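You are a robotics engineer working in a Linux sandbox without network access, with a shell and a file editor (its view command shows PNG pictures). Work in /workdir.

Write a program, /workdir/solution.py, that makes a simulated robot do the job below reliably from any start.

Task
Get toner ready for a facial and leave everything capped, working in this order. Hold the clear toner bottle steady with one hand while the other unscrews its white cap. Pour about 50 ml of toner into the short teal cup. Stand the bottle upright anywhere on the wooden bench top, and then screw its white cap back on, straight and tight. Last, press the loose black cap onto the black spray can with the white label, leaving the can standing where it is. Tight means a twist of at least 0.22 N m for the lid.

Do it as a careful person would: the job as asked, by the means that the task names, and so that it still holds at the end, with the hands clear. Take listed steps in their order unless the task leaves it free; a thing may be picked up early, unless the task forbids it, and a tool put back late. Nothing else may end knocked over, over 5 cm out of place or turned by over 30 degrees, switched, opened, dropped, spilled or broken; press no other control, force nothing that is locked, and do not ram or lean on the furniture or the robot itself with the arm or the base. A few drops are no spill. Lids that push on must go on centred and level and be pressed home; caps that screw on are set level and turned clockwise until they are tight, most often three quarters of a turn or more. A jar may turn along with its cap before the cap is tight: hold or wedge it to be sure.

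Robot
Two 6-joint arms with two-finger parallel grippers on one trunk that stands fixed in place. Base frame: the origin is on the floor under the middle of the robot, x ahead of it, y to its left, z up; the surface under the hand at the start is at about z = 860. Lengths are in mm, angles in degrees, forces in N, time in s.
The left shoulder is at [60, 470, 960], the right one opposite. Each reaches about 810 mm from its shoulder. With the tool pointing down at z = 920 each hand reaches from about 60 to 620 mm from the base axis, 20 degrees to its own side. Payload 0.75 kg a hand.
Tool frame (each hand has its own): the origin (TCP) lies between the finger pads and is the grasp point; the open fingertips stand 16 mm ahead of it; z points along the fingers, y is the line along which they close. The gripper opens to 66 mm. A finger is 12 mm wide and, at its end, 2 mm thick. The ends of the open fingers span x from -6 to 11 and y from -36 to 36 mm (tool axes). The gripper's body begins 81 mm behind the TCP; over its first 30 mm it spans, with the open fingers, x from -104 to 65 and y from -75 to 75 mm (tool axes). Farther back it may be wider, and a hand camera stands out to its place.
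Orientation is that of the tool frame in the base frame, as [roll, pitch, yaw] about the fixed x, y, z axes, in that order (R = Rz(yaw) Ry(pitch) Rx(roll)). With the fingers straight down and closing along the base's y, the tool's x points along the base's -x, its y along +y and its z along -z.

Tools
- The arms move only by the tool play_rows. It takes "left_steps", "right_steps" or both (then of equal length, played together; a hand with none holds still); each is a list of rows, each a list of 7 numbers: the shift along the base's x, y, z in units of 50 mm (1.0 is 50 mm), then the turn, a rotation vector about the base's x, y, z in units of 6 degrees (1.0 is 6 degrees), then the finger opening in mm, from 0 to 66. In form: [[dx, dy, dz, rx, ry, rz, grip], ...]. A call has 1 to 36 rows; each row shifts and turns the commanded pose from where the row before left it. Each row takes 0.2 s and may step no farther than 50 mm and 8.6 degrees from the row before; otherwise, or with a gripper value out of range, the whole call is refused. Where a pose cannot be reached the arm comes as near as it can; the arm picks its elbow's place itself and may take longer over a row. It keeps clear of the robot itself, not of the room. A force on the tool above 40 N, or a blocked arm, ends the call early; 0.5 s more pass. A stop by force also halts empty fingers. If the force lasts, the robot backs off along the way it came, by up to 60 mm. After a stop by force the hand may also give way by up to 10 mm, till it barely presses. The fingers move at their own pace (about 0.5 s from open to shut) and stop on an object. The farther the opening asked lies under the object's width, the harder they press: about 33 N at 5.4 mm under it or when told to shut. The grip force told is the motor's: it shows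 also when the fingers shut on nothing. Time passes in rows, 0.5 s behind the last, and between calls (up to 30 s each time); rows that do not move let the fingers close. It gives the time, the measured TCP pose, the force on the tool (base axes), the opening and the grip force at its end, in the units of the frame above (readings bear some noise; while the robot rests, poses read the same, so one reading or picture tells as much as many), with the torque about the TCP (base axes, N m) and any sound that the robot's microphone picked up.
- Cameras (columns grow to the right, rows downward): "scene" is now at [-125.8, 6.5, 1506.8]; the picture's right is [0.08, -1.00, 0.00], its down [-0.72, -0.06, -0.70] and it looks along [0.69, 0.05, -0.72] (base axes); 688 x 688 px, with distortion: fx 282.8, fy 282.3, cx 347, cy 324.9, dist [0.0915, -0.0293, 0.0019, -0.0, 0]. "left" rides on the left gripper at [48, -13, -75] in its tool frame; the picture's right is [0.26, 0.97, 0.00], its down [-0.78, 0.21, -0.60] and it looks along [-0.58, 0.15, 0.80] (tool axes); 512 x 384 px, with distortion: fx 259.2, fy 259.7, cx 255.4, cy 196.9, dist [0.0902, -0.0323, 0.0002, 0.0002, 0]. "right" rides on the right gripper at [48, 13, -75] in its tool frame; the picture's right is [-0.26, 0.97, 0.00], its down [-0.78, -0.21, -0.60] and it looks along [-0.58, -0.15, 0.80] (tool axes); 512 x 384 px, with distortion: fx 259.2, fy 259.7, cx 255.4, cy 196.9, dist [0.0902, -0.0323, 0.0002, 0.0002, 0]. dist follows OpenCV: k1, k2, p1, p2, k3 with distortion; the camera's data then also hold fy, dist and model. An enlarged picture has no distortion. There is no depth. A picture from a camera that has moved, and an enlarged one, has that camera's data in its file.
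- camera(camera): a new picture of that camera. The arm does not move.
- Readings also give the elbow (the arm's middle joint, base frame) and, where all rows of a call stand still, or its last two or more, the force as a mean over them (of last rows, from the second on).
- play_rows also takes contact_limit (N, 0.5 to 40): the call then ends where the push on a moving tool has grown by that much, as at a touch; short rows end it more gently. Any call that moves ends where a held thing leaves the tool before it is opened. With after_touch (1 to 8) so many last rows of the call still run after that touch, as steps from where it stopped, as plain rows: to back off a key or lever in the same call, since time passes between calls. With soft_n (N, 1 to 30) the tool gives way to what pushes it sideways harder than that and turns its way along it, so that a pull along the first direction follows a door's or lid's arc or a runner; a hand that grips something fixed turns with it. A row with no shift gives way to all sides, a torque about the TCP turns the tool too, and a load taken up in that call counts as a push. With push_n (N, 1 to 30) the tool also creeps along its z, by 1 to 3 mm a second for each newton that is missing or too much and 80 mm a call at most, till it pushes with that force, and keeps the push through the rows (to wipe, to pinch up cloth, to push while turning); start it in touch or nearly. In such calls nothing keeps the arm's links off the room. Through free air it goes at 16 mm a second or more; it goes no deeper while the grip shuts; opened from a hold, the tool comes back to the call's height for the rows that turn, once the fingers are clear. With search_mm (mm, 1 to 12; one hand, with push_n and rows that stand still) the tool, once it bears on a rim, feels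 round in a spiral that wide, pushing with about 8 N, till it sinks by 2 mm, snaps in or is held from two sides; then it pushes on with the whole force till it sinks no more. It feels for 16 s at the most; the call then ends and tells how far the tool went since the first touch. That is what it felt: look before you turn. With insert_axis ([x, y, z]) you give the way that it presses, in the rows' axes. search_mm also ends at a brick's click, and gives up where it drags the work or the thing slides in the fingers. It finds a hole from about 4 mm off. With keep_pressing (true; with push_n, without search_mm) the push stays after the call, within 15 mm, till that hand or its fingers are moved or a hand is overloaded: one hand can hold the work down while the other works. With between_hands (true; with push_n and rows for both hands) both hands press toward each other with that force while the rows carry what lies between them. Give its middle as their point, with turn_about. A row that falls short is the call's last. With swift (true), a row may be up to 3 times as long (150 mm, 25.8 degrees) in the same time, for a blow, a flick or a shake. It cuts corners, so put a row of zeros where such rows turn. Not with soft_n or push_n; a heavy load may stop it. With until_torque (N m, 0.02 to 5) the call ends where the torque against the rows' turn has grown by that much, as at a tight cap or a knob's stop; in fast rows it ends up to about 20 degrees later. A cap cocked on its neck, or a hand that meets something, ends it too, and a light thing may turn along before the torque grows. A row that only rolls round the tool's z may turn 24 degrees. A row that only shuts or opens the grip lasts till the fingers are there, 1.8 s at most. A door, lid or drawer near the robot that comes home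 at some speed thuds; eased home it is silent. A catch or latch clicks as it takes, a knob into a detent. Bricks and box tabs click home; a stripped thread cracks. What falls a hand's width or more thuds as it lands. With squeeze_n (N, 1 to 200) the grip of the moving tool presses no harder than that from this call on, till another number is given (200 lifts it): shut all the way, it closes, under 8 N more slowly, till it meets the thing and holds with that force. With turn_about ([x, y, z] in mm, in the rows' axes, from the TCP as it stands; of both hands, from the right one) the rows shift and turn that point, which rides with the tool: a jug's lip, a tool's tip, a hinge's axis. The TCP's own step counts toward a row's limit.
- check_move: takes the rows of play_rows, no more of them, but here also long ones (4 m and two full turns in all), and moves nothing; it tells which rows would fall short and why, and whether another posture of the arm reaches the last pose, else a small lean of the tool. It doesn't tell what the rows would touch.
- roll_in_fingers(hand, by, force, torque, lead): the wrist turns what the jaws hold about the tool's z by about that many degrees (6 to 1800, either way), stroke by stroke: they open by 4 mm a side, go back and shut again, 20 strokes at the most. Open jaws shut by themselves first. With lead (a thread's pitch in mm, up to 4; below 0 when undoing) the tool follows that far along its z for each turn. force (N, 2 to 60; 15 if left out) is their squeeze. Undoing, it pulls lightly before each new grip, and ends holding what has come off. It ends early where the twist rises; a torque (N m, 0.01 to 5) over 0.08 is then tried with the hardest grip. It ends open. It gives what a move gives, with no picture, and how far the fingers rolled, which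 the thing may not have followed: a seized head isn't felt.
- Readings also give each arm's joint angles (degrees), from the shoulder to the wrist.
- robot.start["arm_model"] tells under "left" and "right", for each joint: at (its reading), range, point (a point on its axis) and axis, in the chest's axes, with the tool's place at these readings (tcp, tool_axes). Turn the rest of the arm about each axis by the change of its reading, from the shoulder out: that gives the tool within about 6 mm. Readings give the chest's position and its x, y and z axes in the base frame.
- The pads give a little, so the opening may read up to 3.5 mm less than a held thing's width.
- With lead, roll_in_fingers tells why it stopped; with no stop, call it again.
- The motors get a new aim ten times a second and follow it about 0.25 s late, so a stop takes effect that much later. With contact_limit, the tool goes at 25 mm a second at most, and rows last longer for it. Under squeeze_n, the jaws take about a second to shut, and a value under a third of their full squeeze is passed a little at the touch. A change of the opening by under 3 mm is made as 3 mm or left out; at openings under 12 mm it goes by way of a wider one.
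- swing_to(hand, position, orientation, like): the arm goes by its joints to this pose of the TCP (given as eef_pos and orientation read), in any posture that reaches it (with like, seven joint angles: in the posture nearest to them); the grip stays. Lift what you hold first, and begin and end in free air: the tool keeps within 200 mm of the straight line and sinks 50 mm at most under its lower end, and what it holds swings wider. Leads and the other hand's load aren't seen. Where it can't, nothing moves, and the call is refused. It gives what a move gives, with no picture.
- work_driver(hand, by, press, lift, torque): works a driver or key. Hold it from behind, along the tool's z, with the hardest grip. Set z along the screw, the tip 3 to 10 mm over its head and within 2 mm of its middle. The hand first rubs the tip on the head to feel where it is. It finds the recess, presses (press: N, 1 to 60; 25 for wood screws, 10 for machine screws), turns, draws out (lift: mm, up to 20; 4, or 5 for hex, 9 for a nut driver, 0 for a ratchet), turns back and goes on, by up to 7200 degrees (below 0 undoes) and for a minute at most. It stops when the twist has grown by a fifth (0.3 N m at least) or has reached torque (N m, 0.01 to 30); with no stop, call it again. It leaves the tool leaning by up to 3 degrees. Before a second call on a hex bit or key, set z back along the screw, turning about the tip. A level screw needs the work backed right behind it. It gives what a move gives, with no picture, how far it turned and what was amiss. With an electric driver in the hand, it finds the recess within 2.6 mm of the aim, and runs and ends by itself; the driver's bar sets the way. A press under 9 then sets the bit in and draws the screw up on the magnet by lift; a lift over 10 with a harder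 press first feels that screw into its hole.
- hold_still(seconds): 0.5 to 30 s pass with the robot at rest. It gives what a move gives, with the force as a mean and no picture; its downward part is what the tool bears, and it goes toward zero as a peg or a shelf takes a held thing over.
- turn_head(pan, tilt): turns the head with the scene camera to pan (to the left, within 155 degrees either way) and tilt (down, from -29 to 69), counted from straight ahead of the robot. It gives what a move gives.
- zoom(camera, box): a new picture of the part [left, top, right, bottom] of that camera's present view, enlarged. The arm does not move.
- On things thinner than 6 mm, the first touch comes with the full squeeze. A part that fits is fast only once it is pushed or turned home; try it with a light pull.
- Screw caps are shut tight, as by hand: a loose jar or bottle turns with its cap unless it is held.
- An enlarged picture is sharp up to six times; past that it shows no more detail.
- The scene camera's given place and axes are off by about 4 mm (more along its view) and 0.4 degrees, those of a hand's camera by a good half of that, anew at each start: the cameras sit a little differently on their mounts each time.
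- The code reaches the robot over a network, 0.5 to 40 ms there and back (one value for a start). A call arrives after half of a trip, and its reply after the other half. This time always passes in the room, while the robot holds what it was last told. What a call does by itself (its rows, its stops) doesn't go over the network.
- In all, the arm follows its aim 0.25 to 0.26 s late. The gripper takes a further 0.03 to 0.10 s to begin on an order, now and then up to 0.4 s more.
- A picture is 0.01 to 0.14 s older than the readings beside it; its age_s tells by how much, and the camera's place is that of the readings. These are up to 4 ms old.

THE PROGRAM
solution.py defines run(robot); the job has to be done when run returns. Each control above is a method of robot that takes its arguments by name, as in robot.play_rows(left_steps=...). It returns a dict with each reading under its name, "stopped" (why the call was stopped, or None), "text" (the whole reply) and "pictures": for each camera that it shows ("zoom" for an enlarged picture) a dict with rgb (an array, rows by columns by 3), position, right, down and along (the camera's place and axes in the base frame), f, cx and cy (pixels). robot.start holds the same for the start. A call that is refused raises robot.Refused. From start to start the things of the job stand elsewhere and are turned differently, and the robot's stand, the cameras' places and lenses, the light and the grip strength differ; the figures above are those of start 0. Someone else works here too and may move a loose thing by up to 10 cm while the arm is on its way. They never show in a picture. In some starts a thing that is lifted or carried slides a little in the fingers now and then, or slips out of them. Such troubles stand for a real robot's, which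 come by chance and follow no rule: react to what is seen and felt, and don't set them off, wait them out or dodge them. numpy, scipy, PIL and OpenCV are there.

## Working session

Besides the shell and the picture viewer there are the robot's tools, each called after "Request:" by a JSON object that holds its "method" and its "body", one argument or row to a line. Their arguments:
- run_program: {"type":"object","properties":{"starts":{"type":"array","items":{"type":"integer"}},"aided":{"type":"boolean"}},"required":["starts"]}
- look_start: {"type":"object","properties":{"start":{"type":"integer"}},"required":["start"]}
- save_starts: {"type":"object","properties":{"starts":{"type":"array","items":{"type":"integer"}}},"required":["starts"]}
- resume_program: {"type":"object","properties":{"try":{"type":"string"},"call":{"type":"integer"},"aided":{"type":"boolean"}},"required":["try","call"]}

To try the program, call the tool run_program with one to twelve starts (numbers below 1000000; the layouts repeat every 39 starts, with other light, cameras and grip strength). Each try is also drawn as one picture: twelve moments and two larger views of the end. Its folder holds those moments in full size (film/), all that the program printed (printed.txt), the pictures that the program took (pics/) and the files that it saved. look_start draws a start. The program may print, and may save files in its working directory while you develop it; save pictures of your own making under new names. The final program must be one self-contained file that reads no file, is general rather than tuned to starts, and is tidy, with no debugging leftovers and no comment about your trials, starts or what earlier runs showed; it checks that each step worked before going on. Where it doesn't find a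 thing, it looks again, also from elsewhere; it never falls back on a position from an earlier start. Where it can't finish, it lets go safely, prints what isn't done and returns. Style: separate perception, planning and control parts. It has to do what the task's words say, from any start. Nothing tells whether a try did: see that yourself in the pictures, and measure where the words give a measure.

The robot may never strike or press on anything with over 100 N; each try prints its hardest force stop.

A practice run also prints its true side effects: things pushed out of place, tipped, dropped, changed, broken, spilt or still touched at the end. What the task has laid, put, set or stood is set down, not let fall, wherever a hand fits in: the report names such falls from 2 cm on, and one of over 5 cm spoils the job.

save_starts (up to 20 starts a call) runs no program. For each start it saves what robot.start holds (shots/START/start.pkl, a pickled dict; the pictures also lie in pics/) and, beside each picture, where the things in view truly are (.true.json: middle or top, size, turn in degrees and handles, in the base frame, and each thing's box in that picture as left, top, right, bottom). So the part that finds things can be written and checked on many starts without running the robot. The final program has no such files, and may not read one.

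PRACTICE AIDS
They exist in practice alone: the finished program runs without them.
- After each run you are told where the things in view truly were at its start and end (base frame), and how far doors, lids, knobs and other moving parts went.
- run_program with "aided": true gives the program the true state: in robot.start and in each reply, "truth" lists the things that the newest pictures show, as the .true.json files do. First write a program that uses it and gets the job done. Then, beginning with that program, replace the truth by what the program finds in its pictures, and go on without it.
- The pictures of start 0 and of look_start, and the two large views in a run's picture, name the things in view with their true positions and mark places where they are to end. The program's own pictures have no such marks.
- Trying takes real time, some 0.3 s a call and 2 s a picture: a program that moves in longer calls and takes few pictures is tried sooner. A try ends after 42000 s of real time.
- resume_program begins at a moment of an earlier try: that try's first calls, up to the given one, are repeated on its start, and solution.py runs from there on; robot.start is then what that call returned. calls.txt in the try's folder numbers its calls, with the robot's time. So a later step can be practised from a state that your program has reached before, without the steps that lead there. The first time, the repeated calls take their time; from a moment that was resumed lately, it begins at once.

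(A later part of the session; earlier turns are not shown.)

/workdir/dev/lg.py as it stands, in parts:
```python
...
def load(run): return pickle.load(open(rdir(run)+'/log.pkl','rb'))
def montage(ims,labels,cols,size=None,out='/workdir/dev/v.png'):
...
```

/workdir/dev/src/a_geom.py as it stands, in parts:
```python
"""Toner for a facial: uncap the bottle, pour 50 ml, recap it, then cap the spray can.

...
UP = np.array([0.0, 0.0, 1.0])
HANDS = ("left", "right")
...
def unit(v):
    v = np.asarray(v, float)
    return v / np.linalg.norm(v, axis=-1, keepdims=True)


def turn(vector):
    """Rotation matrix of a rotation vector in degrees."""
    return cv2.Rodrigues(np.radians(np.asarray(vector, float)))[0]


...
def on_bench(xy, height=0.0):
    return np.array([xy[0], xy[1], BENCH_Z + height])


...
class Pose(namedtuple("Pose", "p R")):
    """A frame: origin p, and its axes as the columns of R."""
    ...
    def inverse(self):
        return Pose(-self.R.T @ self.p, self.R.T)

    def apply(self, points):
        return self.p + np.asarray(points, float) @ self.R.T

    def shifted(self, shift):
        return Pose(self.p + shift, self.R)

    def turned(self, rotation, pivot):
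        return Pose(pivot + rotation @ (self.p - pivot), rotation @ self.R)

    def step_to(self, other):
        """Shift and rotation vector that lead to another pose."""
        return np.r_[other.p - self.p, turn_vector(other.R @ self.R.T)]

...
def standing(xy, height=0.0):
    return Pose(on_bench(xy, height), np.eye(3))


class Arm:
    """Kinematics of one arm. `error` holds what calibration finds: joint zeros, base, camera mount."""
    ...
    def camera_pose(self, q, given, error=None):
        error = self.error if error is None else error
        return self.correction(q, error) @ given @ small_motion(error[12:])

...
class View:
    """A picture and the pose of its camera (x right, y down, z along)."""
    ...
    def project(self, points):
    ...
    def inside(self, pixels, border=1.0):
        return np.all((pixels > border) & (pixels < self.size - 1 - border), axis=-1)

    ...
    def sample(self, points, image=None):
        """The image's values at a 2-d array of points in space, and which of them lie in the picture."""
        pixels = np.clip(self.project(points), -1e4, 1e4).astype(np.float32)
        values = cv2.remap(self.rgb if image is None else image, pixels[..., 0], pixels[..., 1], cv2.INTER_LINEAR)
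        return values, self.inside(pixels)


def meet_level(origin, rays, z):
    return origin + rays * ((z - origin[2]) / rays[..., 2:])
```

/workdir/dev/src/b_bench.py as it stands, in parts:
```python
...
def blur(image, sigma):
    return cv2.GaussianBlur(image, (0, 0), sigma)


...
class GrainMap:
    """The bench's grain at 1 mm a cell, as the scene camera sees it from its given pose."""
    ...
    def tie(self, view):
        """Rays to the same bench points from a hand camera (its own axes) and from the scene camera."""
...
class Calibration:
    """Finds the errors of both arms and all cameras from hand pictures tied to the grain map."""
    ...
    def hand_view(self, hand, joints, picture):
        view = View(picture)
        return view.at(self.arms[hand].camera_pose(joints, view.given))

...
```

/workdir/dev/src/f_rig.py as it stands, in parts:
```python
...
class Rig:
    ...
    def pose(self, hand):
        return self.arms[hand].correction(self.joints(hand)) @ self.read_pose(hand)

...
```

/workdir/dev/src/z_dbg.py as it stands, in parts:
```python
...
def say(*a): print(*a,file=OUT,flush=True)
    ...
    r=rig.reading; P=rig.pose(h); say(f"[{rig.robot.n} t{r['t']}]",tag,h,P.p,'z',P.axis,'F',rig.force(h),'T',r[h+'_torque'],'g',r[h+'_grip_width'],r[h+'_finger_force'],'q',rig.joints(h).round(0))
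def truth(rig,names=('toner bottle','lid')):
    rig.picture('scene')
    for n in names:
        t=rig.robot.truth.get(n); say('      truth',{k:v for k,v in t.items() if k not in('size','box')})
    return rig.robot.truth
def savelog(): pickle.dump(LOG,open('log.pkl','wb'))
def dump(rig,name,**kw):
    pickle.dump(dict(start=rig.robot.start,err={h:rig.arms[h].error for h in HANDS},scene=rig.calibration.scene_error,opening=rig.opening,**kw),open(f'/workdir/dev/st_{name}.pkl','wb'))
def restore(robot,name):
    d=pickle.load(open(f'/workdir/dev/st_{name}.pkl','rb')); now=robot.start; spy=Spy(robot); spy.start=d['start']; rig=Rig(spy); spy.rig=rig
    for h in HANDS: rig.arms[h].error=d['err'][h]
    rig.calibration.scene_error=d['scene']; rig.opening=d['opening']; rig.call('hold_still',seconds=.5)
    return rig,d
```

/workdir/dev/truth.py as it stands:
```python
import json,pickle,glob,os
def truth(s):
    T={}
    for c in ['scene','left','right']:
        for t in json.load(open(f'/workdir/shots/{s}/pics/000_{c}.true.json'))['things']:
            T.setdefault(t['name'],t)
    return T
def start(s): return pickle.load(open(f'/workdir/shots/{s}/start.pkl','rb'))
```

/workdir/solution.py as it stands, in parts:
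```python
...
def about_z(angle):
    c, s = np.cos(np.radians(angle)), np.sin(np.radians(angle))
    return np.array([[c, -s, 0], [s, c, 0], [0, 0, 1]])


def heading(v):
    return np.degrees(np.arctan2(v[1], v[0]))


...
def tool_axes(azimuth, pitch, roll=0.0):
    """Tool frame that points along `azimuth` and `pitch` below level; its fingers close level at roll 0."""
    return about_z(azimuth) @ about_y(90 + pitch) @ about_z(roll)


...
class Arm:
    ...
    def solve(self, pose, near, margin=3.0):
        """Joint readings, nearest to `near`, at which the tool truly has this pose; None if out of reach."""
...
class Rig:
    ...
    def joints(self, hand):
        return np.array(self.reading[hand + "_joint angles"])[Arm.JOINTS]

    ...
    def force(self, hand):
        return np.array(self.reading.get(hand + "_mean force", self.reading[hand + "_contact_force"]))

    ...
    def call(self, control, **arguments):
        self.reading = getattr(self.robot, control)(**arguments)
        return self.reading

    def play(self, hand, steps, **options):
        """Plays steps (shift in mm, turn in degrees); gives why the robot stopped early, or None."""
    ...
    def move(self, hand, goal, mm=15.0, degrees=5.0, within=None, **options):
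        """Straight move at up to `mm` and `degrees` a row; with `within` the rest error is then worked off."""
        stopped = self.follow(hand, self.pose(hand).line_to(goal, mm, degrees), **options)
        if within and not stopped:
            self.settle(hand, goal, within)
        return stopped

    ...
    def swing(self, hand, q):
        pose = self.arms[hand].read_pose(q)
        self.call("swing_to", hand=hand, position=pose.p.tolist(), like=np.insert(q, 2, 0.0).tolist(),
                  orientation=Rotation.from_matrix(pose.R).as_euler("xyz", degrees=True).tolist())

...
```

View /workdir/dev/v.png

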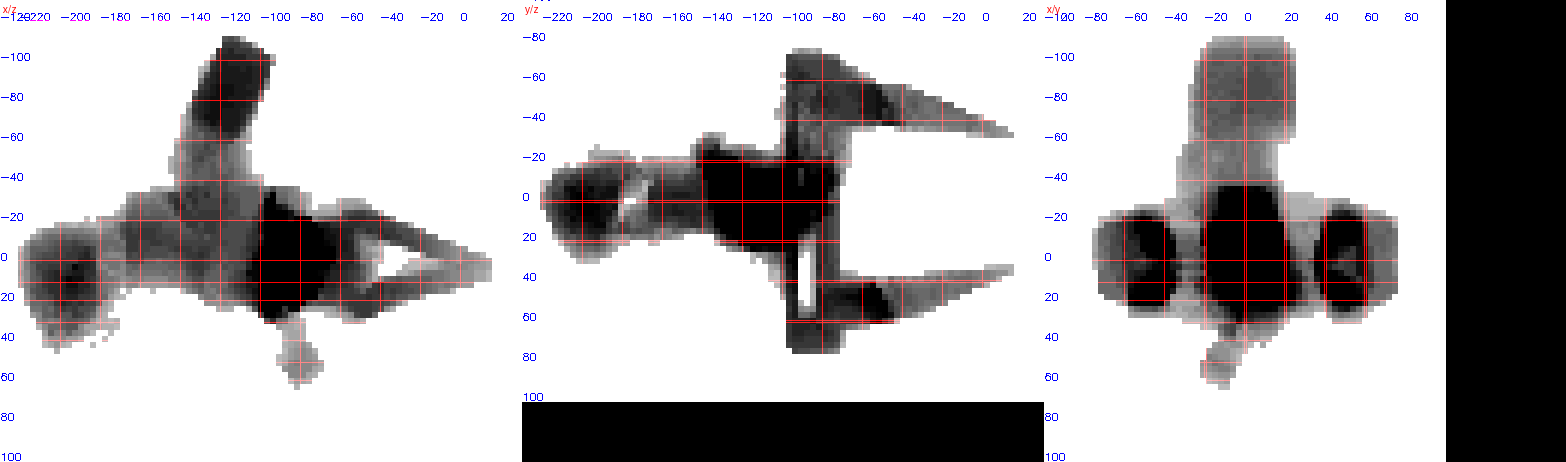

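```bash
cd /workdir/dev; cat > dv.py <<'E'
import glob
exec(''.join(open(f).read() for f in sorted(glob.glob('/workdir/dev/src/[a-e]_*.py'))))
from lg import *
np.set_printoptions(suppress=True,linewidth=200,precision=2)
def V(e): return View(e['pic'],Pose(*e['pose']))
def rect(v,base,axis=UP,half=45,lo=-15,hi=165,s=4):
    """picture resampled on the plane through the axis that faces the camera"""
    side=unit(np.cross(base-v.pose.p,axis)); b,a=np.meshgrid(np.arange(hi,lo,-1/s),np.arange(-half,half,1/s),indexing='ij')
    im,ok=v.sample(base+a[...,None]*side+b[...,None]*axis); im[~ok]=0
    n=np.cross(side,axis)
    def to(P):
        d=P-v.pose.p; t=((base-v.pose.p)@n)/(d@n); H=v.pose.p+d*t[...,None]-base
        return np.stack([(H@side+half)*s,(hi-H@axis)*s],-1)
    return im,to
def rings(im,to,pose,prof,col=(255,0,0),step=6):
    a=np.radians(np.arange(0,360,step))
    for r,z in prof:
        for u,w in to(pose.apply(np.c_[r*np.cos(a),r*np.sin(a),0*a+z])):
            if 0<=u<im.shape[1]-1 and 0<=w<im.shape[0]-1: im[int(round(w)),int(round(u))]=col
E
cat > t9.py <<'E'
from dv import *
L=load(6); ims=[]
B=standing((351,89)); C=standing((512,-11)); K=standing((380,-200)); U=standing((410,291))
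for i,P,prof in((23,B,[(25,2),(25,30),(25,80),(25,95),(15,123),(15,141)]),(28,B,[(25,2),(25,30),(25,80),(25,95),(15,123),(15,141)]),(25,C,[(22,0),(22,80),(5,122)]),(30,C,[(22,0),(22,80),(5,122)]),(32,K,[(22,0),(22,49)]),(24,U,[(28,0),(35,70)])):
    im,to=rect(V(L[i]),P.p,s=4.5,half=38,lo=-25,hi=175); rings(im,to,P,prof,step=3); ims.append(im)
    for z in range(0,170,10): cv2.putText(im,f'-{z}',(0,int((175-z)*4.5)+3),0,.35,(0,0,255))
montage(ims,range(9),6)
E
python3 t9.py
```

```text
(no output)
```

View /workdir/dev/v.png

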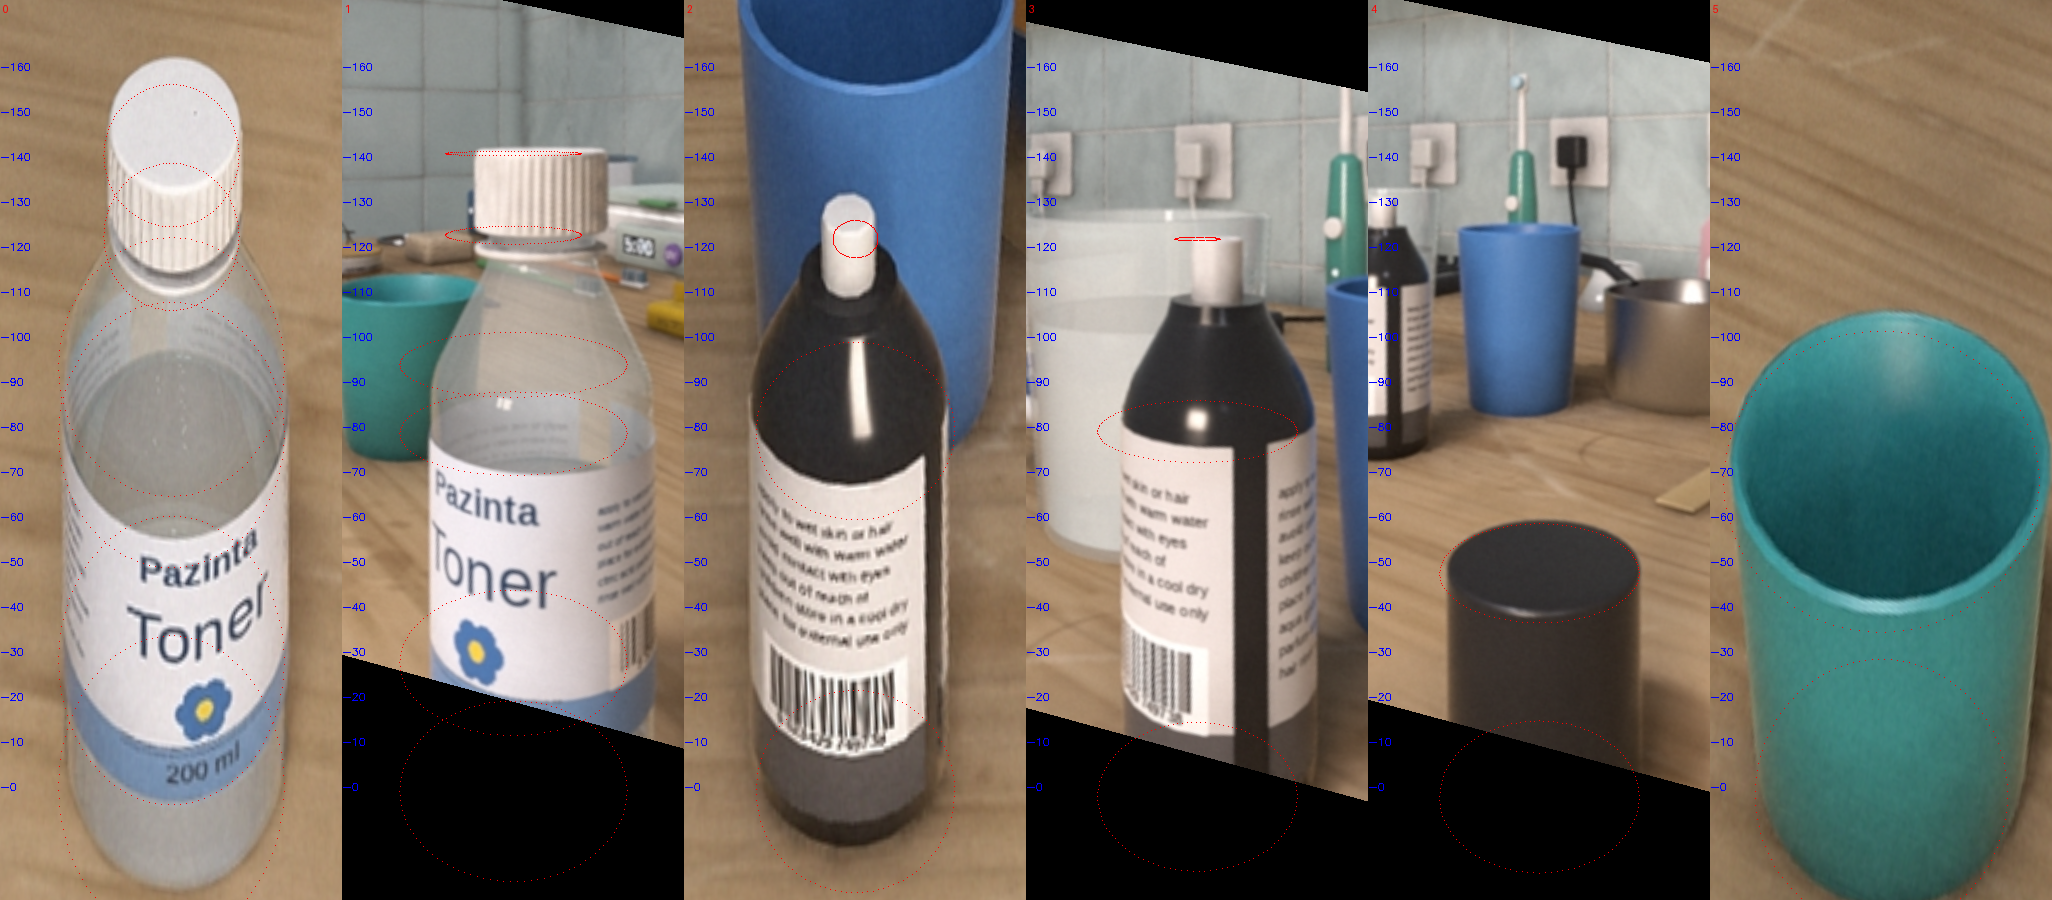

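```bash
cd /workdir/dev/src; cat > c_shapes.py <<'E'
# ======================================================================================
# Perception: the things of the job as turned shapes, fitted to their outlines in pictures
# ======================================================================================

# How the inner side of an edge differs from the outer one, as weights on log red, green and blue.
PALE, DARK, TEAL, COOL = (-0.3, 0, 1.3), (-0.6, -0.4, 0), (-1.0, 0.5, 0.5), (-1.5, 0, 1.5)

Side = namedtuple("Side", "low high look")
Ring = namedtuple("Ring", "radius height facing look")


class Shape:
    """A turned shape: its profile (height, radius) and the edges that it shows.

    A Side is the silhouette between two heights. A Ring is a circular edge whose outer side lies
    `facing` (1: beyond a top face, -1: below a bottom face, 0: outward from a flat ring).
    """

    def __init__(self, name, profile, edges):
        self.name = name
        self.heights, self.radii = np.array(profile, float).T
        self.height, self.radius = self.heights[-1], self.radii.max()
        self.edges = edges

    def radius_at(self, z):
        return np.interp(z, self.heights, self.radii, left=-1e3, right=-1e3)

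    def contains(self, points, skin=0.7):
        z = points[..., 2]
        return (np.hypot(points[..., 0], points[..., 1]) < self.radius_at(z) - skin) & (z < self.height - skin) & (z > skin)

    def outline(self, eye):
        """Edge points seen from `eye` (all in the shape's frame), their tangents, outward ways and looks."""
        bearing, distance = np.arctan2(eye[1], eye[0]), np.hypot(eye[0], eye[1]) + 1e-6
        rows = []
        for edge in self.edges:
            if isinstance(edge, Side):
                z = np.tile(np.arange(edge.low, edge.high + 0.1, 1.5), 2)
                r = self.radius_at(z)
                slope = self.radius_at(z + 0.5) - self.radius_at(z - 0.5)
                cosine = (r + slope * (eye[2] - z)) / distance
                angle = bearing + np.arccos(np.clip(cosine, -1, 1)) * np.repeat([1, -1], len(z) // 2)
                radial = np.c_[np.cos(angle), np.sin(angle), 0 * z]
                tangent, outward, keep = radial * slope[:, None] + UP, radial - slope[:, None] * UP, np.abs(cosine) < 0.95
            else:
                angle = np.linspace(0, 2 * np.pi, int(max(16, 3.5 * edge.radius)), endpoint=False)
                r, z = np.full_like(angle, edge.radius), np.full_like(angle, edge.height)
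                radial = np.c_[np.cos(angle), np.sin(angle), 0 * z]
                wall_seen = distance * np.cos(angle - bearing) > edge.radius
                face_seen = (eye[2] - edge.height) * edge.facing > 0
                keep = (wall_seen != face_seen) | (edge.facing == 0)
                tangent, outward = np.cross(UP, radial), radial + edge.facing * UP
            points = radial * r[:, None] + z[:, None] * UP
            rows.append(np.c_[points, tangent, outward, np.tile(edge.look, (len(z), 1))][keep])
        rows = np.concatenate(rows)
        rows = rows[~self.contains(sight_lines(rows[:, :3], eye)).any(1)]
        return rows[:, :3], rows[:, 3:6], rows[:, 6:9], rows[:, 9:]


def sight_lines(points, eye):
    """Points along the way from each point toward the eye."""
    way = eye - points
    length = np.linalg.norm(way, axis=-1, keepdims=True)
    return points[:, None] + (way / length * np.minimum(length - 25, 260))[:, None] * np.linspace(0.1, 1, 50)[:, None] ** 2


BOTTLE_BODY = [(0, 22.0), (3, 24.7), (88, 24.7), (95, 23.6), (104, 19.5), (113, 14.5), (118, 12.7)]
LID_SEAT = 123.0
LID = Shape("white cap", [(0, 14.7), (18, 14.7)],
            [Side(2, 16, PALE), Ring(14.7, 18, 1, PALE), Ring(14.7, 0, -1, PALE)])
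BOTTLE = Shape("toner bottle", BOTTLE_BODY + [(122.9, 12.7), (LID_SEAT, 14.7), (141, 14.7)],
               [Side(6, 78, COOL), Side(125, 139, PALE), Ring(14.7, 141, 1, PALE), Ring(22.7, 0.5, -1, COOL)])
CAN = Shape("spray can", [(0, 19.5), (2, 21.3), (83, 21.3), (90, 19.8), (98, 15.5), (104, 11.2), (108, 10.5),
                          (108.1, 5.6), (122, 5.6)],
            [Side(82, 102, DARK), Side(20, 78, COOL), Side(3, 12, DARK), Side(110, 120.5, PALE),
             Ring(5.6, 122, 1, PALE), Ring(20.0, 0.3, -1, DARK)])
CAP = Shape("black cap", [(0, 21.3), (49, 21.3)], [Side(2, 47, DARK), Ring(21.3, 49, 1, DARK), Ring(21.3, 0, -1, DARK)])
CUP = Shape("teal cup", [(0, 28.5), (70, 35.0)], [Side(3, 67, TEAL), Ring(35.0, 70, 1, TEAL), Ring(28.5, 0, -1, TEAL)])

Fit = namedtuple("Fit", "pose support count")


class EdgeFinder:
    """Looks for a shape's edges in one view. `hidden` tells which points in space are inside other things."""

    def __init__(self, view, hidden=None):
        self.view, self.hidden = view, hidden
        self.log = np.log(blur(view.rgb.astype(np.float32), 1.0) + 12)

    def search(self, shape, pose, reach):
        """Edge points (shape's frame), picture normals, pixels found, weights, and pixels per mm."""
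        view = self.view
        points, tangents, outward, looks = shape.outline(pose.inverse().apply(view.pose.p))
        world = pose.apply(points)
        pixels = view.project(world)
        scale = view.focal[0] / np.linalg.norm(world - view.pose.p, axis=1)
        keep = view.inside(pixels, 6)
        if self.hidden is not None:
            keep &= ~self.hidden(sight_lines(world, view.pose.p)).any(1)
        if not keep.any():
            return None
        points, tangents, outward, looks, world, pixels, scale = (
            a[keep] for a in (points, tangents, outward, looks, world, pixels, scale))
        along = unit(view.project(world + 0.1 * tangents @ pose.R.T) - pixels)
        normals = along[:, ::-1] * [1, -1]
        normals *= np.sign(((view.project(world + 0.1 * outward @ pose.R.T) - pixels) * normals).sum(1))[:, None]
        count = int(np.ceil(max(reach * np.median(scale), 2.5) * 2))
        offsets = np.arange(-count - 3, count + 4) / 2
        strip = 0
        for aside in (-1.5, 0, 1.5):
            grid = (pixels[:, None] + aside * along[:, None] + offsets[:, None] * normals[:, None]).astype(np.float32)
            strip = strip + cv2.remap(self.log, grid[..., 0], grid[..., 1], cv2.INTER_LINEAR, borderMode=cv2.BORDER_REPLICATE)
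        signal = np.einsum("nkc,nc->nk", strip / 3, looks)
        contrast = signal[:, :-6] - signal[:, 6:]
        offsets = offsets[3:-3]
        best = np.argmax(contrast * (1 - 0.4 * (offsets / offsets[-1]) ** 2), axis=1)
        peak = contrast[np.arange(len(best)), best]
        near = (np.abs(offsets - offsets[best, None]) <= 2) * np.maximum(contrast - 0.6 * peak[:, None], 0) + 1e-9
        found = pixels + normals * ((near * offsets).sum(1) / near.sum(1))[:, None]
        return points, normals, found, np.clip((peak - 0.05) / 0.12, 0, 1), scale


STANDING = (30, 30, 1e-3, 1e-3, 1e-3)
LOOSE = (15, 15, 15, 8, 8)


def fit_shape(shape, guess, finders, spread=STANDING, reaches=(6, 3, 1.5, 1), carriers=None):
    """The pose near `guess` at which the shape's edges fit the pictures.

    `spread` is how far shift and tilt may be from the guess. With `carriers` (a tool pose for each
    picture) the shape rides in the hand, and the poses are in the tool's frame.
    """
    spread, pivot = np.array(spread, float), np.array([0, 0, shape.height / 2])
    carriers = carriers or [Pose(np.zeros(3), np.eye(3))] * len(finders)

    def placed(x):
        return guess @ Pose(np.zeros(3), np.eye(3)).turned(turn([x[3], x[4], 0]), pivot).shifted(x[:3])

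    def misfit(x):
        return np.concatenate([((finder.view.project((carrier @ placed(x)).apply(points)) - found) * normals).sum(1) / scale
                               for finder, carrier, (points, normals, found, _, scale) in edges])

    x = np.zeros(5)
    for reach in reaches:
        edges = [(finder, carrier, finder.search(shape, carrier @ placed(x), reach)) for finder, carrier in zip(finders, carriers)]
        edges = [edge for edge in edges if edge[2] is not None]
        if not edges:
            return Fit(guess, 0.0, 0)
        strength = np.concatenate([edge[2][3] for edge in edges])
        noise = np.concatenate([0.6 + 1.5 / edge[2][4] for edge in edges])
        for width in (reach, reach / 2, reach / 3):
            weight = np.sqrt(strength / (1 + (misfit(x) / (width * noise)) ** 2) ** 2) / noise
            x = least_squares(lambda x: np.r_[misfit(x) * weight, x / spread], x, x_scale=spread, max_nfev=3).x
    return Fit(placed(x), np.mean(strength * (np.abs(misfit(x)) < 0.7 * noise)), len(strength))


E
cd ..; cat >> dv.py <<'E'
def overlay(v,shape,pose,hidden=None,crop=True,size=420,im=None):
    r=EdgeFinder(v,hidden).search(shape,pose,1.5); src=v.rgb
    if r is None: return cv2.resize(src,(size,size))
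    uv=v.project(pose.apply(r[0])); c=(uv.min(0)+uv.max(0))/2; h=np.ptp(uv,axis=0).max()*.6; s=size/2/h
    M=np.array([[s,0,size/2-s*c[0]],[0,s,size/2-s*c[1]]]); im=cv2.warpAffine(src,M,(size,size),flags=cv2.INTER_CUBIC)
    for p,f,w in zip(uv,r[2],r[3]):
        if w>.3: cv2.circle(im,tuple(np.round(M@[*f,1]).astype(int).tolist()),1,(0,255,0),-1)
        cv2.circle(im,tuple(np.round(M@[*p,1]).astype(int).tolist()),1,(255,0,0),-1)
    return im
E
cat > t10.py <<'E'
from dv import *
import time
L=load(6); ims=[]
for S,xy,idx in((BOTTLE,(351,89),(23,28)),(CAN,(512,-11),(25,30)),(CAP,(380,-200),(26,32,34)),(CUP,(410,291),(24,))):
    for i in idx:
        t=time.time(); f=fit_shape(S,standing(xy),[EdgeFinder(V(L[i]))],reaches=(9,6,3,1.5,1)); print(S.name,i,f.pose.p-on_bench(xy),round(f.support,2),f.count,'%.2fs'%(time.time()-t))
        ims.append(overlay(V(L[i]),S,f.pose,size=480))
montage(ims,range(99),4)
E
python3 t10.py
```

```text
toner bottle 23 [6.29 0.35 0.  ] 0.99 167 0.04s
toner bottle 28 [ 4.67 -4.07  0.  ] 0.73 122 0.03s
spray can 25 [ 6.53  1.63 -0.  ] 0.73 173 0.04s
spray can 30 [ 1.25 -5.33 -0.  ] 0.61 135 0.03s
black cap 26 [8.19 0.46 0.  ] 1.0 136 0.03s
black cap 32 [ 2.54  0.71 -0.  ] 0.99 89 0.03s
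black cap 34 [8.33 0.23 0.  ] 0.86 136 0.03s
teal cup 24 [5.23 0.71 0.  ] 0.98 197 0.04s
```

View /workdir/dev/v.png

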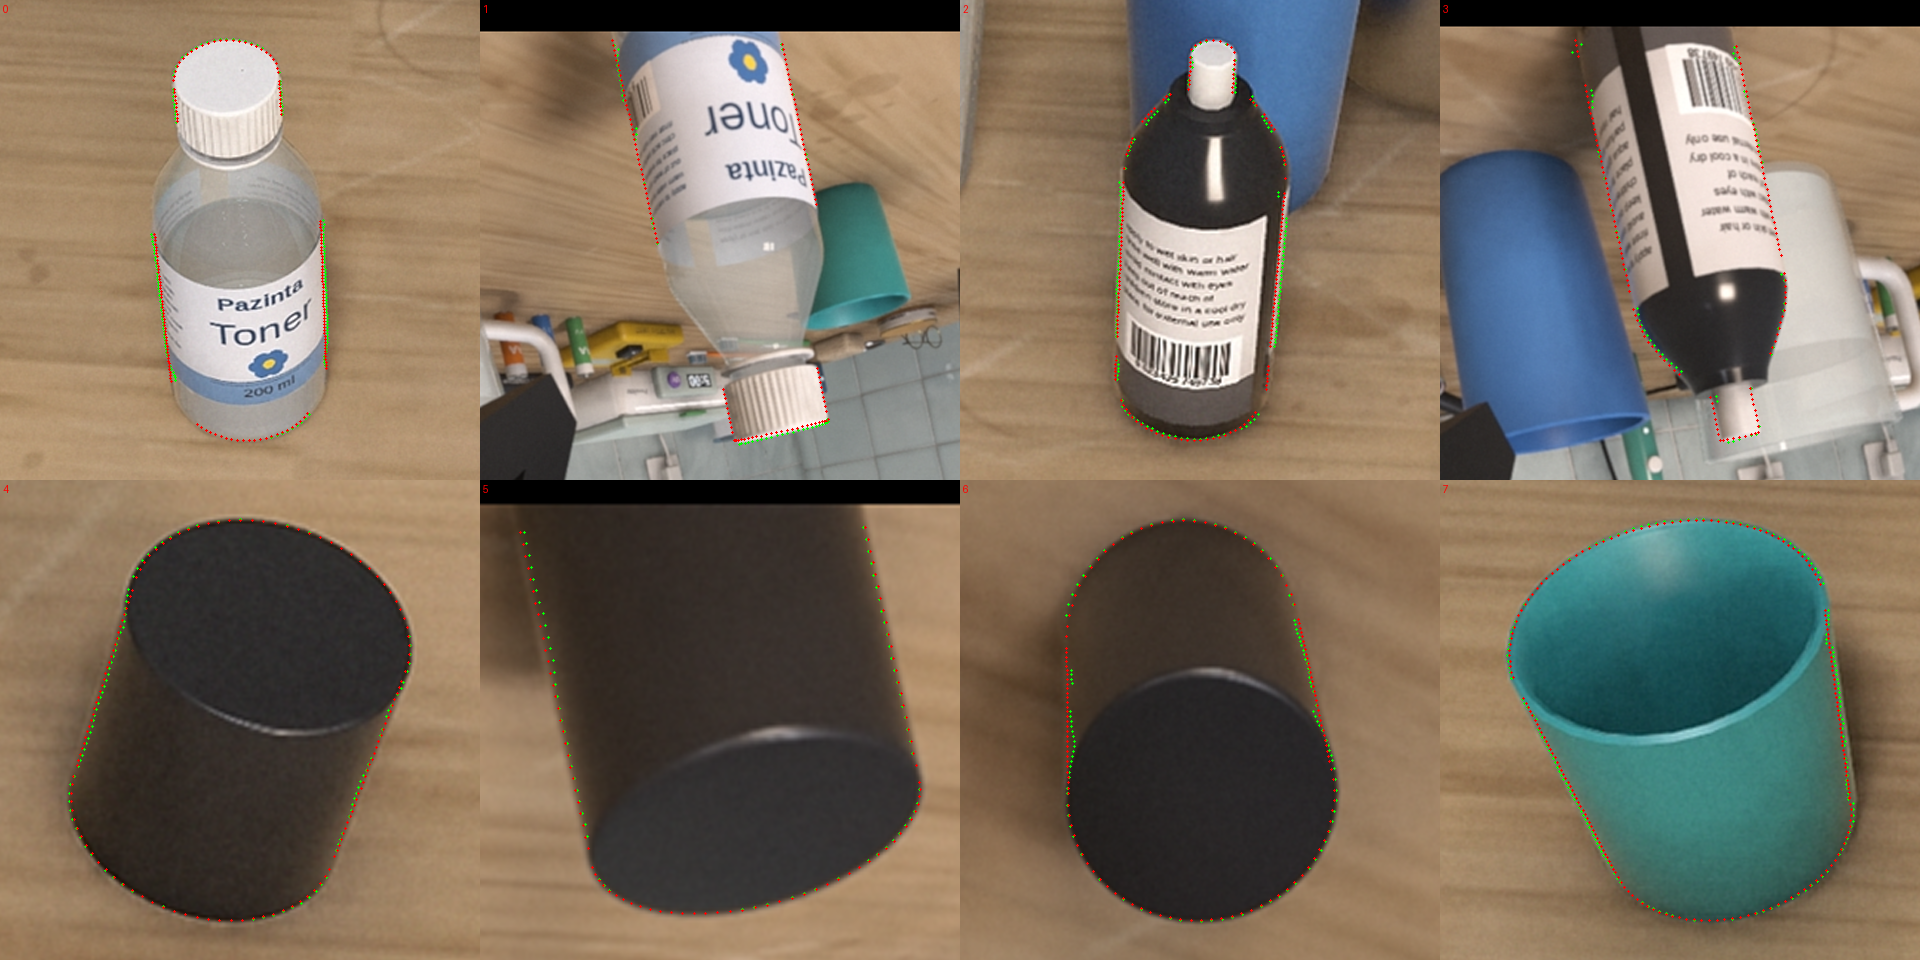

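```bash
cd /workdir/dev; cat > t11.py <<'E'
from dv import *
from truth import start
st=start(0); arms={h:Arm(st,h) for h in HANDS}
L5=load('5:0'); L6=load(6); d=pickle.load(open('st_cal0.pkl','rb'))
C=Calibration(arms); C.grain_map=GrainMap([View(e['pic']) for e in L5+L6 if e['tag'].endswith('map')])
for h in HANDS: arms[h].error=d['err'][h]
ties=[]
for e in L5+L6:
    if e['cam'].split('_')[0] in HANDS:
        h=e['cam'].split('_')[0]; q=np.array(e['read'][h+'_joint angles'])[Arm.JOINTS]; v=C.hand_view(h,q,e['pic']); r=C.grain_map.tie(v)
        if r is not None: ties.append((h,q,tuple(v.given),*r))
        else: print('no tie',e['tag'])
objs=[]
for S,xy,i in((BOTTLE,(351,89),23),(CAN,(512,-11),25),(CAP,(380,-200),26),(CUP,(410,291),24)):
    v=View(L6[i]['pic']); f=fit_shape(S,standing(xy),[EdgeFinder(v)],reaches=(9,6,3,1.5,1)); print(S.name,f.pose.p-on_bench(xy)); objs.append((f.pose.p+[0,0,S.height*.6]-v.pose.p,on_bench(xy,S.height*.6)))
pickle.dump((ties,objs,C.grain_map.eye),open('ties0.pkl','wb'))
E
python3 t11.py
cat > t12.py <<'E'
from dv import *
from truth import start
st=start(0); arms={h:Arm(st,h) for h in HANDS}
ties,objs,eye=pickle.load(open('ties0.pkl','rb'))
def sres(x): return np.concatenate([(meet_level(eye+x[:3],(turn(x[3:])@r)[None],P[2])[0]-P)[:2] for r,P in objs])
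xs=least_squares(lambda x:np.r_[sres(x)/.4,x/Calibration.SCENE_SPREAD],np.zeros(6)).x; print('scene',xs,sres(xs))
rows=[]
for h,q,g,rh,rs in ties:
    P=meet_level(eye+xs[:3],rs@turn(xs[3:]).T,860); g=Pose(*g)
    x=least_squares(lambda x:(meet_level(g.p+x[:3],rh@(turn(x[3:])@g.R).T,860)-P)[:,:2].ravel(),np.zeros(6)).x
    rows.append((h,q,g,Pose(g.p+x[:3],turn(x[3:])@g.R)))
for h in HANDS:
    a=arms[h]; R=[r for r in rows if r[0]==h]
    def res(x): return np.array([a.camera_pose(q,g,x).step_to(t) for _,q,g,t in R])
    x=least_squares(lambda x:np.r_[(res(x)/[.7,.7,.7,.15,.15,.15]).ravel(),x/(Arm.ERROR_SPREAD*5)],np.zeros(18)).x; print(h,x); r=res(x); print(r.std(0))
    if h=='right':
        for k in range(len(R)): print(R[k][1].round(0),R[k][3].p.round(0),r[k])
E
python3 t12.py
```

```text
toner bottle [5.98 5.24 0.  ]
spray can [ 5.64  6.49 -0.  ]
black cap [ 7.65  6.4  -0.  ]
teal cup [5.52 4.4  0.  ]
scene [-8.06 -3.34  3.27 -0.01  0.07 -0.24] [-0.08  0.13 -0.35  0.22  0.24 -0.15  0.26 -0.17]
left [-1.22 -0.37 -0.48  4.03 -0.55  2.12 -4.39  3.16 -1.43 -0.5   0.45  0.09  0.9   0.74  3.08 -0.14 -0.06 -0.03]
[0.28 0.39 0.63 0.08 0.08 0.08]
right [ 1.12  0.14 -0.18 -3.17 -3.    4.76 -9.34 -0.81  2.26 -0.24  0.14  0.08  0.8   1.1   4.4  -0.09 -0.    0.07]
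[0.7  0.9  0.93 0.14 0.14 0.14]
[ 58.  19.  56.  -1.  86. -40.] [ 303.  -97. 1169.] [ 0.36  0.17  0.22  0.05 -0.03  0.07]
[ 62.  28.  41.   0. 111. 102.] [ 254.   -4. 1171.] [-0.18  0.6  -0.48  0.05 -0.02  0.08]
[ 57. -14. 105. -12.  75. -21.] [ 226. -249. 1134.] [ 0.1   0.4   1.06 -0.03  0.15 -0.09]
[  33.   20.   55.   -0.  106. -105.] [ 448. -261. 1178.] [ 0.01 -1.7  -0.49  0.25 -0.03  0.09]
[ 17. -35. 119.   8.  80. -53.] [ 227. -423. 1141.] [-0.37  1.03  0.22 -0.15 -0.   -0.13]
[  17.    7.   69.    0.  104. -109.] [ 440. -400. 1196.] [-0.17 -0.79 -0.43  0.07 -0.07  0.13]
[ 35. -11.  99.  -0.  93. -14.] [ 263. -317. 1146.] [-0.12  0.57 -0.4  -0.05  0.   -0.05]
[ 50.  15.  63.   0. 103. -41.] [ 313. -178. 1171.] [ 0.63  0.3   0.9  -0.01  0.11  0.01]
[ 50.  27.  43.   0. 111. -17.] [ 326. -138. 1175.] [-0.    1.    0.33 -0.09 -0.04  0.  ]
[ 31. -30. 115.   4.  78. -70.] [ 251. -380. 1151.] [-0.12  0.18  0.14  0.01  0.03 -0.01]
[ 65. -24. 126.  85. -15.  63.] [ 220. -153. 1222.] [ 0.48  0.1  -0.33 -0.1   0.05 -0.06]
[ 35. -22. 107.   9.  78. -17.] [ 236. -312. 1155.] [-0.4   0.93  0.68 -0.08  0.08 -0.12]
[  -1.  -26.  115.   36.   64. -174.] [ 372. -435. 1174.] [-0.01 -0.   -0.79 -0.03 -0.05  0.04]
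[23. -1. 86.  0. 96. -1.] [ 333. -331. 1157.] [-1.19  1.76 -1.2  -0.42 -0.18 -0.12]
[ 48.  -3.  87.  -8.  80. -56.] [ 316. -239. 1171.] [ 0.6  -0.22  0.73 -0.04  0.12 -0.01]
[ 52.  14.  66.   3.  81. -22.] [ 309. -122. 1155.] [ 0.21  0.46  0.57 -0.04  0.03 -0.04]
[ 26. -10.  98.  -1.  74. -81.] [ 368. -362. 1158.] [-0.13 -0.65 -0.37  0.02 -0.03  0.05]
[ 33.   1.  79.   0. 101.  36.] [ 312. -249. 1183.] [-0.92  0.79 -0.95 -0.12 -0.11 -0.03]
[57.  2. 82.  0. 97. 63.] [ 211. -133. 1162.] [-0.19  0.64 -0.58  0.03  0.02 -0.03]
[37.  2. 82.  0. 97. 42.] [ 306. -222. 1155.] [-0.7   0.75 -0.94 -0.16 -0.11 -0.05]
[ 20.  20.  52.   0. 109. -51.] [ 443. -354. 1189.] [ 0.22 -1.82 -0.06  0.02 -0.01  0.14]
[38. 27. 62. 62. 50. 73.] [ 441.  -28. 1193.] [-0.05 -0.57 -0.38  0.04 -0.1   0.1 ]
[ 27. -10.  96.   0.  95.  60.] [ 298. -292. 1156.] [-0.79  0.28 -0.93 -0.02 -0.06  0.04]
[ 59.  27.  46.   3. 110.  -4.] [ 252.  -85. 1158.] [ 0.04  1.06  0.17 -0.01 -0.01  0.02]
[ 40.  20.  61.   3.  94. -94.] [ 426. -203. 1143.] [-0.02  0.05  0.21  0.1  -0.08  0.13]
[56. 26. 48.  3. 99. 85.] [ 286.  -16. 1158.] [-0.19  0.16 -0.15  0.07 -0.02  0.11]
[ 59.   4.  96. 127. -30. 140.] [ 361. -126. 1143.] [-0.23  1.13  1.54 -0.12 -0.23 -0.1 ]
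[  26.  -20.  124. -103.  -40. -151.] [ 278. -221. 1179.] [-0.3  -0.05  0.12 -0.15 -0.08 -0.13]
[  13.  -14.  107.   31.   52. -165.] [ 430. -363. 1163.] [-0.26 -0.96 -1.55  0.12 -0.09  0.09]
[ 61.   7. 109.   2.  11.  -4.] [ 247.  -68. 1007.] [-0.49 -0.   -0.69  0.21 -0.09  0.24]
[ 61.   7. 109.   2.  11.  -4.] [ 248.  -69. 1007.] [ 0.43 -0.76 -0.82  0.28  0.02  0.36]
[ 44.  11. 107.   2.  10.  -3.] [ 366. -134. 1001.] [-0.14  0.37  2.96 -0.14  0.65  0.03]
[ 44.  11. 107.   2.  10.  -3.] [ 366. -135.  997.] [ 0.03 -1.01 -0.45  0.21  0.05  0.34]
[ 39. -33. 150.   3.  11.  -5.] [ 226. -312. 1000.] [ 3.49 -2.47 -1.41  0.37 -0.15  0.09]
[ 39. -33. 150.   3.  11.  -5.] [ 223. -311. 1003.] [ 0.55 -1.44  1.84  0.02  0.14 -0.46]
[ 39.  -9. 107.   3.  64.  -5.] [ 282. -259. 1089.] [-0.23  0.29  0.61 -0.05  0.14 -0.09]
[ 39.  -9. 107.   3.  64.  -5.] [ 283. -259. 1090.] [-0.06 -0.61  1.09 -0.02  0.24 -0.06]
```

```bash
cd /workdir/dev; sed -i 's/21\.3/21.9/g; s/24\.7/25.0/g' src/c_shapes.py; cat > mk.sh <<'E'
cd /workdir/dev; cat src/[a-y]_*.py src/z_dbg.py $1 > ../solution.py; python3 -c "import ast;ast.parse(open('../solution.py').read())"
E
cat > e4.py <<'E'
def run(robot):
    rig,d=restore(robot,'cal0'); a=rig.arms['right']; h='right'
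    try:
        c=np.array([351,89,929.]); az=heading(c-a.shoulder)
        for p,R in ((c-100*about_z(az)[:,0]+[0,0,70],tool_axes(az,35)),(np.array([330,-60,1010.]),tool_axes(55,90))):
            q=a.solve(Pose(p+[0,0,60],R),np.array([45,0,100,0,40,0])); rig.swing(h,q); G=Pose(p,R)
            def e(tag): say(tag,G.step_to(rig.pose(h)),'dq',rig.joints(h)-a.solve(G,rig.joints(h)),'F',rig.force(h),rig.reading['t'])
            rig.move(h,G); e('move')
            for k in range(2): rig.call('hold_still',seconds=1); e('hold')
            for k in range(2): rig.play(h,np.zeros((2,6))); e('zero')
            for k in range(4): rig.play(h,[rig.pose(h).step_to(G)]); e('fix')
            for k in range(2): rig.call('hold_still',seconds=1); e('hold')
            for dx in (1,1,1,1,-1,-1,-1,-1): rig.play(h,[[dx,0,0,0,0,0]]); e('dx%d'%dx)
            rig.move(h,G.shifted([0,0,60]))
    finally: savelog()
E
sh mk.sh e4.py
```

```text
(no output)
```

Request:
{"method": "resume_program", "body": {
  "try": "006_start0",
  "call": 55,
  "aided": true
}}

```text
start 0: the program ran to its end; ended at 118 s after 43 calls; force stops 0; side effects: none; picture: runs/007_start0/film.png
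truly, at the start (base frame, mm): toner bottle middle [351.0, 89.0, 929.0], turned -66.0 degrees; mixing cup middle [410.0, 291.0, 895.0], turned -123.0 degrees; care bench top top [660.0, 70.0, 860.0], turned -90.0 degrees; deodorant can middle [512.0, -11.0, 921.0], turned 147.0 degrees; lid middle [351.0, 89.0, 992.0], turned -66.0 degrees; deodorant can cap middle [380.0, -200.0, 884.0], turned -90.0 degrees; measuring jug middle [596.0, 123.0, 920.0], turned -80.0 degrees; rinsing beaker middle [610.0, -20.0, 910.0], turned -90.0 degrees; battery middle [650.0, 169.0, 885.0], turned -90.0 degrees; battery middle [650.0, 201.0, 885.0], turned -90.0 degrees; wax spatula middle [600.0, -165.0, 861.0], turned -94.0 degrees; battery middle [650.0, 233.0, 885.0], turned -90.0 degrees; battery middle [650.0, 265.0, 885.0], turned -90.0 degrees
truly, at the end (base frame, mm): toner bottle middle [351.0, 89.0, 929.0], turned -66.0 degrees; mixing cup middle [410.0, 291.0, 895.0], turned -123.0 degrees; care bench top top [660.0, 70.0, 860.0], turned -90.0 degrees; deodorant can middle [512.0, -11.0, 921.0], turned 147.0 degrees; lid middle [351.0, 89.0, 992.0], turned -66.0 degrees; deodorant can cap middle [380.0, -200.0, 884.0], turned -90.0 degrees; rinsing beaker middle [610.0, -20.0, 910.0], turned -90.0 degrees; measuring jug middle [596.0, 123.0, 920.0], turned -80.0 degrees; wax spatula middle [600.0, -165.0, 861.0], turned -94.0 degrees; wax pot middle [692.0, -56.0, 898.0], turned -110.0 degrees; blush brush middle [639.0, -245.0, 874.0], turned -85.0 degrees; battery middle [650.0, 169.0, 885.0], turned -90.0 degrees
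truly, parts that move: battery tester switch turns from -7 (shut) to 7 (open) degrees: -7 at the start, -7 to -7 on the way, -7 at the end; right bench top drawer slides from 0 (shut) to 343 (open) mm: 0 at the start, 0 to 0 on the way, 0 at the end; wax warmer dial turns from 0 (shut) to 180 (open) degrees: 0 at the start, 0 to 0 on the way, 0 at the end
```

```bash
cd /workdir/dev; cat ../runs/007_start0/dbg.txt | tr -s ' '
```

```text
move [ 0.47 2.38 3.8 0.66 -0.09 0.24] dq [ 0.03 -0.01 -0.42 2.03 -0.1 -2.03] F [1.8 1.2 6.3] 77.8
hold [ 0.35 2.31 2.88 0.54 -0.09 0.16] dq [ 0.03 0.09 -0.42 2.03 -0.2 -2.03] F [1.92 0.85 5.96] 79.3
hold [ 0.26 2.1 2.38 0.54 -0.1 0.26] dq [ 0.03 0.09 -0.32 2.03 -0.2 -2.03] F [ 1.53 -0.05 5.44] 80.9
zero [ 0.26 2.13 1.88 0.45 -0.06 0.26] dq [ 0.03 0.09 -0.32 2.03 -0.2 -2.03] F [ 0.97 -0.36 5.15] 81.8
zero [ 0.15 2.06 1.58 0.45 -0.05 0.27] dq [ 0.03 0.09 -0.32 1.93 -0.2 -2.03] F [ 0.72 -0.79 4.68] 82.7
fix [ 0.71 1.13 0.88 0.3 -0.24 -0.22] dq [ 0.13 0.09 -0.22 -2.47 -0.2 2.57] F [2.5 2.2 3.3] 83.5
fix [-0.64 0.85 -0.48 -0.22 -0.14 0.11] dq [ 0.13 0.09 -0.12 -0.87 0.2 0.57] F [-0.3 2.5 3. ] 84.2
fix [-1.29 -0.31 -3.46 -0.52 0.18 0.12] dq [ 0.13 0.19 0.18 -0.07 0.2 -0.13] F [1.6 5.3 4. ] 84.9
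fix [-0.48 -0.91 -3.67 -0.41 0.5 0.14] dq [-0.17 0.19 0.18 2.93 0.3 -2.83] F [1.2 5.1 0.8] 85.6
hold [-0.51 -0.99 -3.77 -0.38 0.56 0.13] dq [-0.17 0.19 0.18 2.93 0.2 -2.83] F [1.28 3.93 0.99] 87.2
hold [-0.39 -1.09 -3.85 -0.38 0.56 0.13] dq [-0.17 0.09 0.28 2.93 0.2 -2.83] F [0.68 3.93 1.07] 88.7
dx1 [-0.25 -1.61 -3.99 -0.39 0.55 0.22] dq [-0.17 0.09 0.28 3.23 0.2 -3.23] F [0.6 3.9 1.2] 89.4
dx1 [ 1.08 -2.11 -3.93 -0.43 0.48 0.1 ] dq [-0.37 0.19 0.28 3.93 0.2 -3.93] F [-0.2 1.4 1.7] 90.1
dx1 [ 2.11 -2.18 -3.63 -0.34 0.47 0.15] dq [-0.57 0.19 0.28 4.63 0.2 -4.83] F [1.2 0.1 2.2] 91.0
dx1 [ 2.91 -3.04 -3.79 -0.38 0.41 0.04] dq [-0.67 0.19 0.28 5.23 0.2 -5.53] F [-0.2 1.6 1.5] 91.8
dx-1 [ 3.17 -3.2 -3.78 -0.38 0.41 0.06] dq [-0.67 0.19 0.28 4.93 0.2 -5.13] F [2.7 0.8 1.8] 92.5
dx-1 [ 3.29 -3.34 -3.86 -0.36 0.42 -0.02] dq [-0.67 0.19 0.28 4.53 0.1 -4.73] F [2.7 4. 1.9] 93.2
dx-1 [ 2.82 -3.07 -3.83 -0.35 0.44 -0. ] dq [-0.57 0.09 0.28 4.13 0.1 -4.33] F [6.3 6.4 2.3] 94.0
dx-1 [ 1.51 -2.81 -4.09 -0.35 0.4 -0.05] dq [-0.47 0.09 0.38 3.33 0.1 -3.33] F [6.3 6.9 2. ] 94.7
move [ 0.46 0.82 -14.08 -2.05 1.17 0.15] dq [ 0.08 2.17 -0.97 -0.17 1.1 -0.09] F [13.4 20.5 5.3] 99.9
hold [ 0.44 0.5 -13.86 -1.97 1.12 0.17] dq [ 0.08 2.07 -0.77 -0.17 1. -0.09] F [13.25 20.05 5.07] 101.5
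hold [ 0.42 0.3 -13.76 -1.96 1.12 0.07] dq [ 0.08 2.07 -0.77 -0.17 1. -0.09] F [12.32 18.31 3.98] 103.0
zero [ 0.55 0.37 -13.33 -1.96 1.12 0.07] dq [ 0.08 1.97 -0.67 -0.17 1. -0.09] F [11.61 17.18 3.41] 103.9
zero [ 0.53 0.27 -13.23 -1.96 1.12 0.07] dq [ 0.08 1.97 -0.67 -0.17 1. -0.09] F [10.87 16.53 3.22] 104.8
fix [ 0.85 0.17 -1.65 0.23 0.31 -0.1 ] dq [-0.22 0.17 0.03 0.33 -0.2 -0.09] F [13.5 20.4 5.4] 105.6
fix [ 1.27 -0.74 0.46 0.33 -0.1 -0.08] dq [-0.22 -0.23 0.33 0.13 -0.4 -0.09] F [11.7 15.6 3.7] 106.3
fix [-1.1 -0.74 0.76 0.04 -0.03 -0.09] dq [ 0.08 -0.33 0.33 0.03 0. 0.11] F [-1.5 -2.8 -6.3] 107.0
fix [-1.17 -0.77 1.11 0.05 -0.03 -0.09] dq [ 0.18 -0.33 0.33 0.03 0. 0.21] F [-2.9 -5.5 -8.4] 107.7
hold [-1.37 -0.35 1.7 0.13 -0.08 -0.09] dq [ 0.18 -0.33 0.23 0.03 0. 0.21] F [-3.04 -5.14 -7.34] 109.3
hold [-1.28 -0.14 2.21 0.22 -0.13 -0.09] dq [ 0.18 -0.33 0.13 0.03 0. 0.21] F [-1.88 -3.71 -5.94] 110.8
dx1 [-0.79 0.25 4.05 0.38 -0.24 0. ] dq [ 0.18 -0.33 -0.17 0.03 0.2 0.21] F [-6.2 -8. -8.1] 111.5
dx1 [-0.36 0.17 4.43 0.39 -0.23 -0.1 ] dq [ 0.08 -0.33 -0.27 0.03 0.2 0.21] F [-4.8 -5.9 -6.4] 112.2
dx1 [ 0.66 0.27 6.46 0.55 -0.33 -0.12] dq [-0.02 -0.33 -0.67 0.03 0.4 0.11] F [ -8. -10.6 -7.7] 113.0
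dx1 [ 1.07 0.3 8.2 0.68 -0.52 -0.22] dq [-0.02 -0.33 -1.07 -0.07 0.6 0.11] F [ -8.2 -11.6 -8.2] 113.7
dx-1 [ 1.16 0.29 8.41 0.68 -0.52 -0.22] dq [-0.02 -0.33 -1.07 -0.07 0.6 0.11] F [-2.9 -2.9 -1.8] 114.4
dx-1 [ 1.25 0.4 8.31 0.69 -0.51 -0.22] dq [-0.02 -0.33 -1.07 -0.07 0.5 0.11] F [6.5 9.1 5.3] 115.1
dx-1 [ 1.23 0.4 7.91 0.69 -0.51 -0.22] dq [-0.02 -0.33 -0.97 -0.07 0.4 0.11] F [ 9.7 11.5 6.2] 115.9
dx-1 [ 0.54 0.51 7.36 0.59 -0.47 -0.11] dq [-0.02 -0.33 -0.77 -0.07 0.4 0.11] F [ 9.7 12. 7. ] 116.6
```

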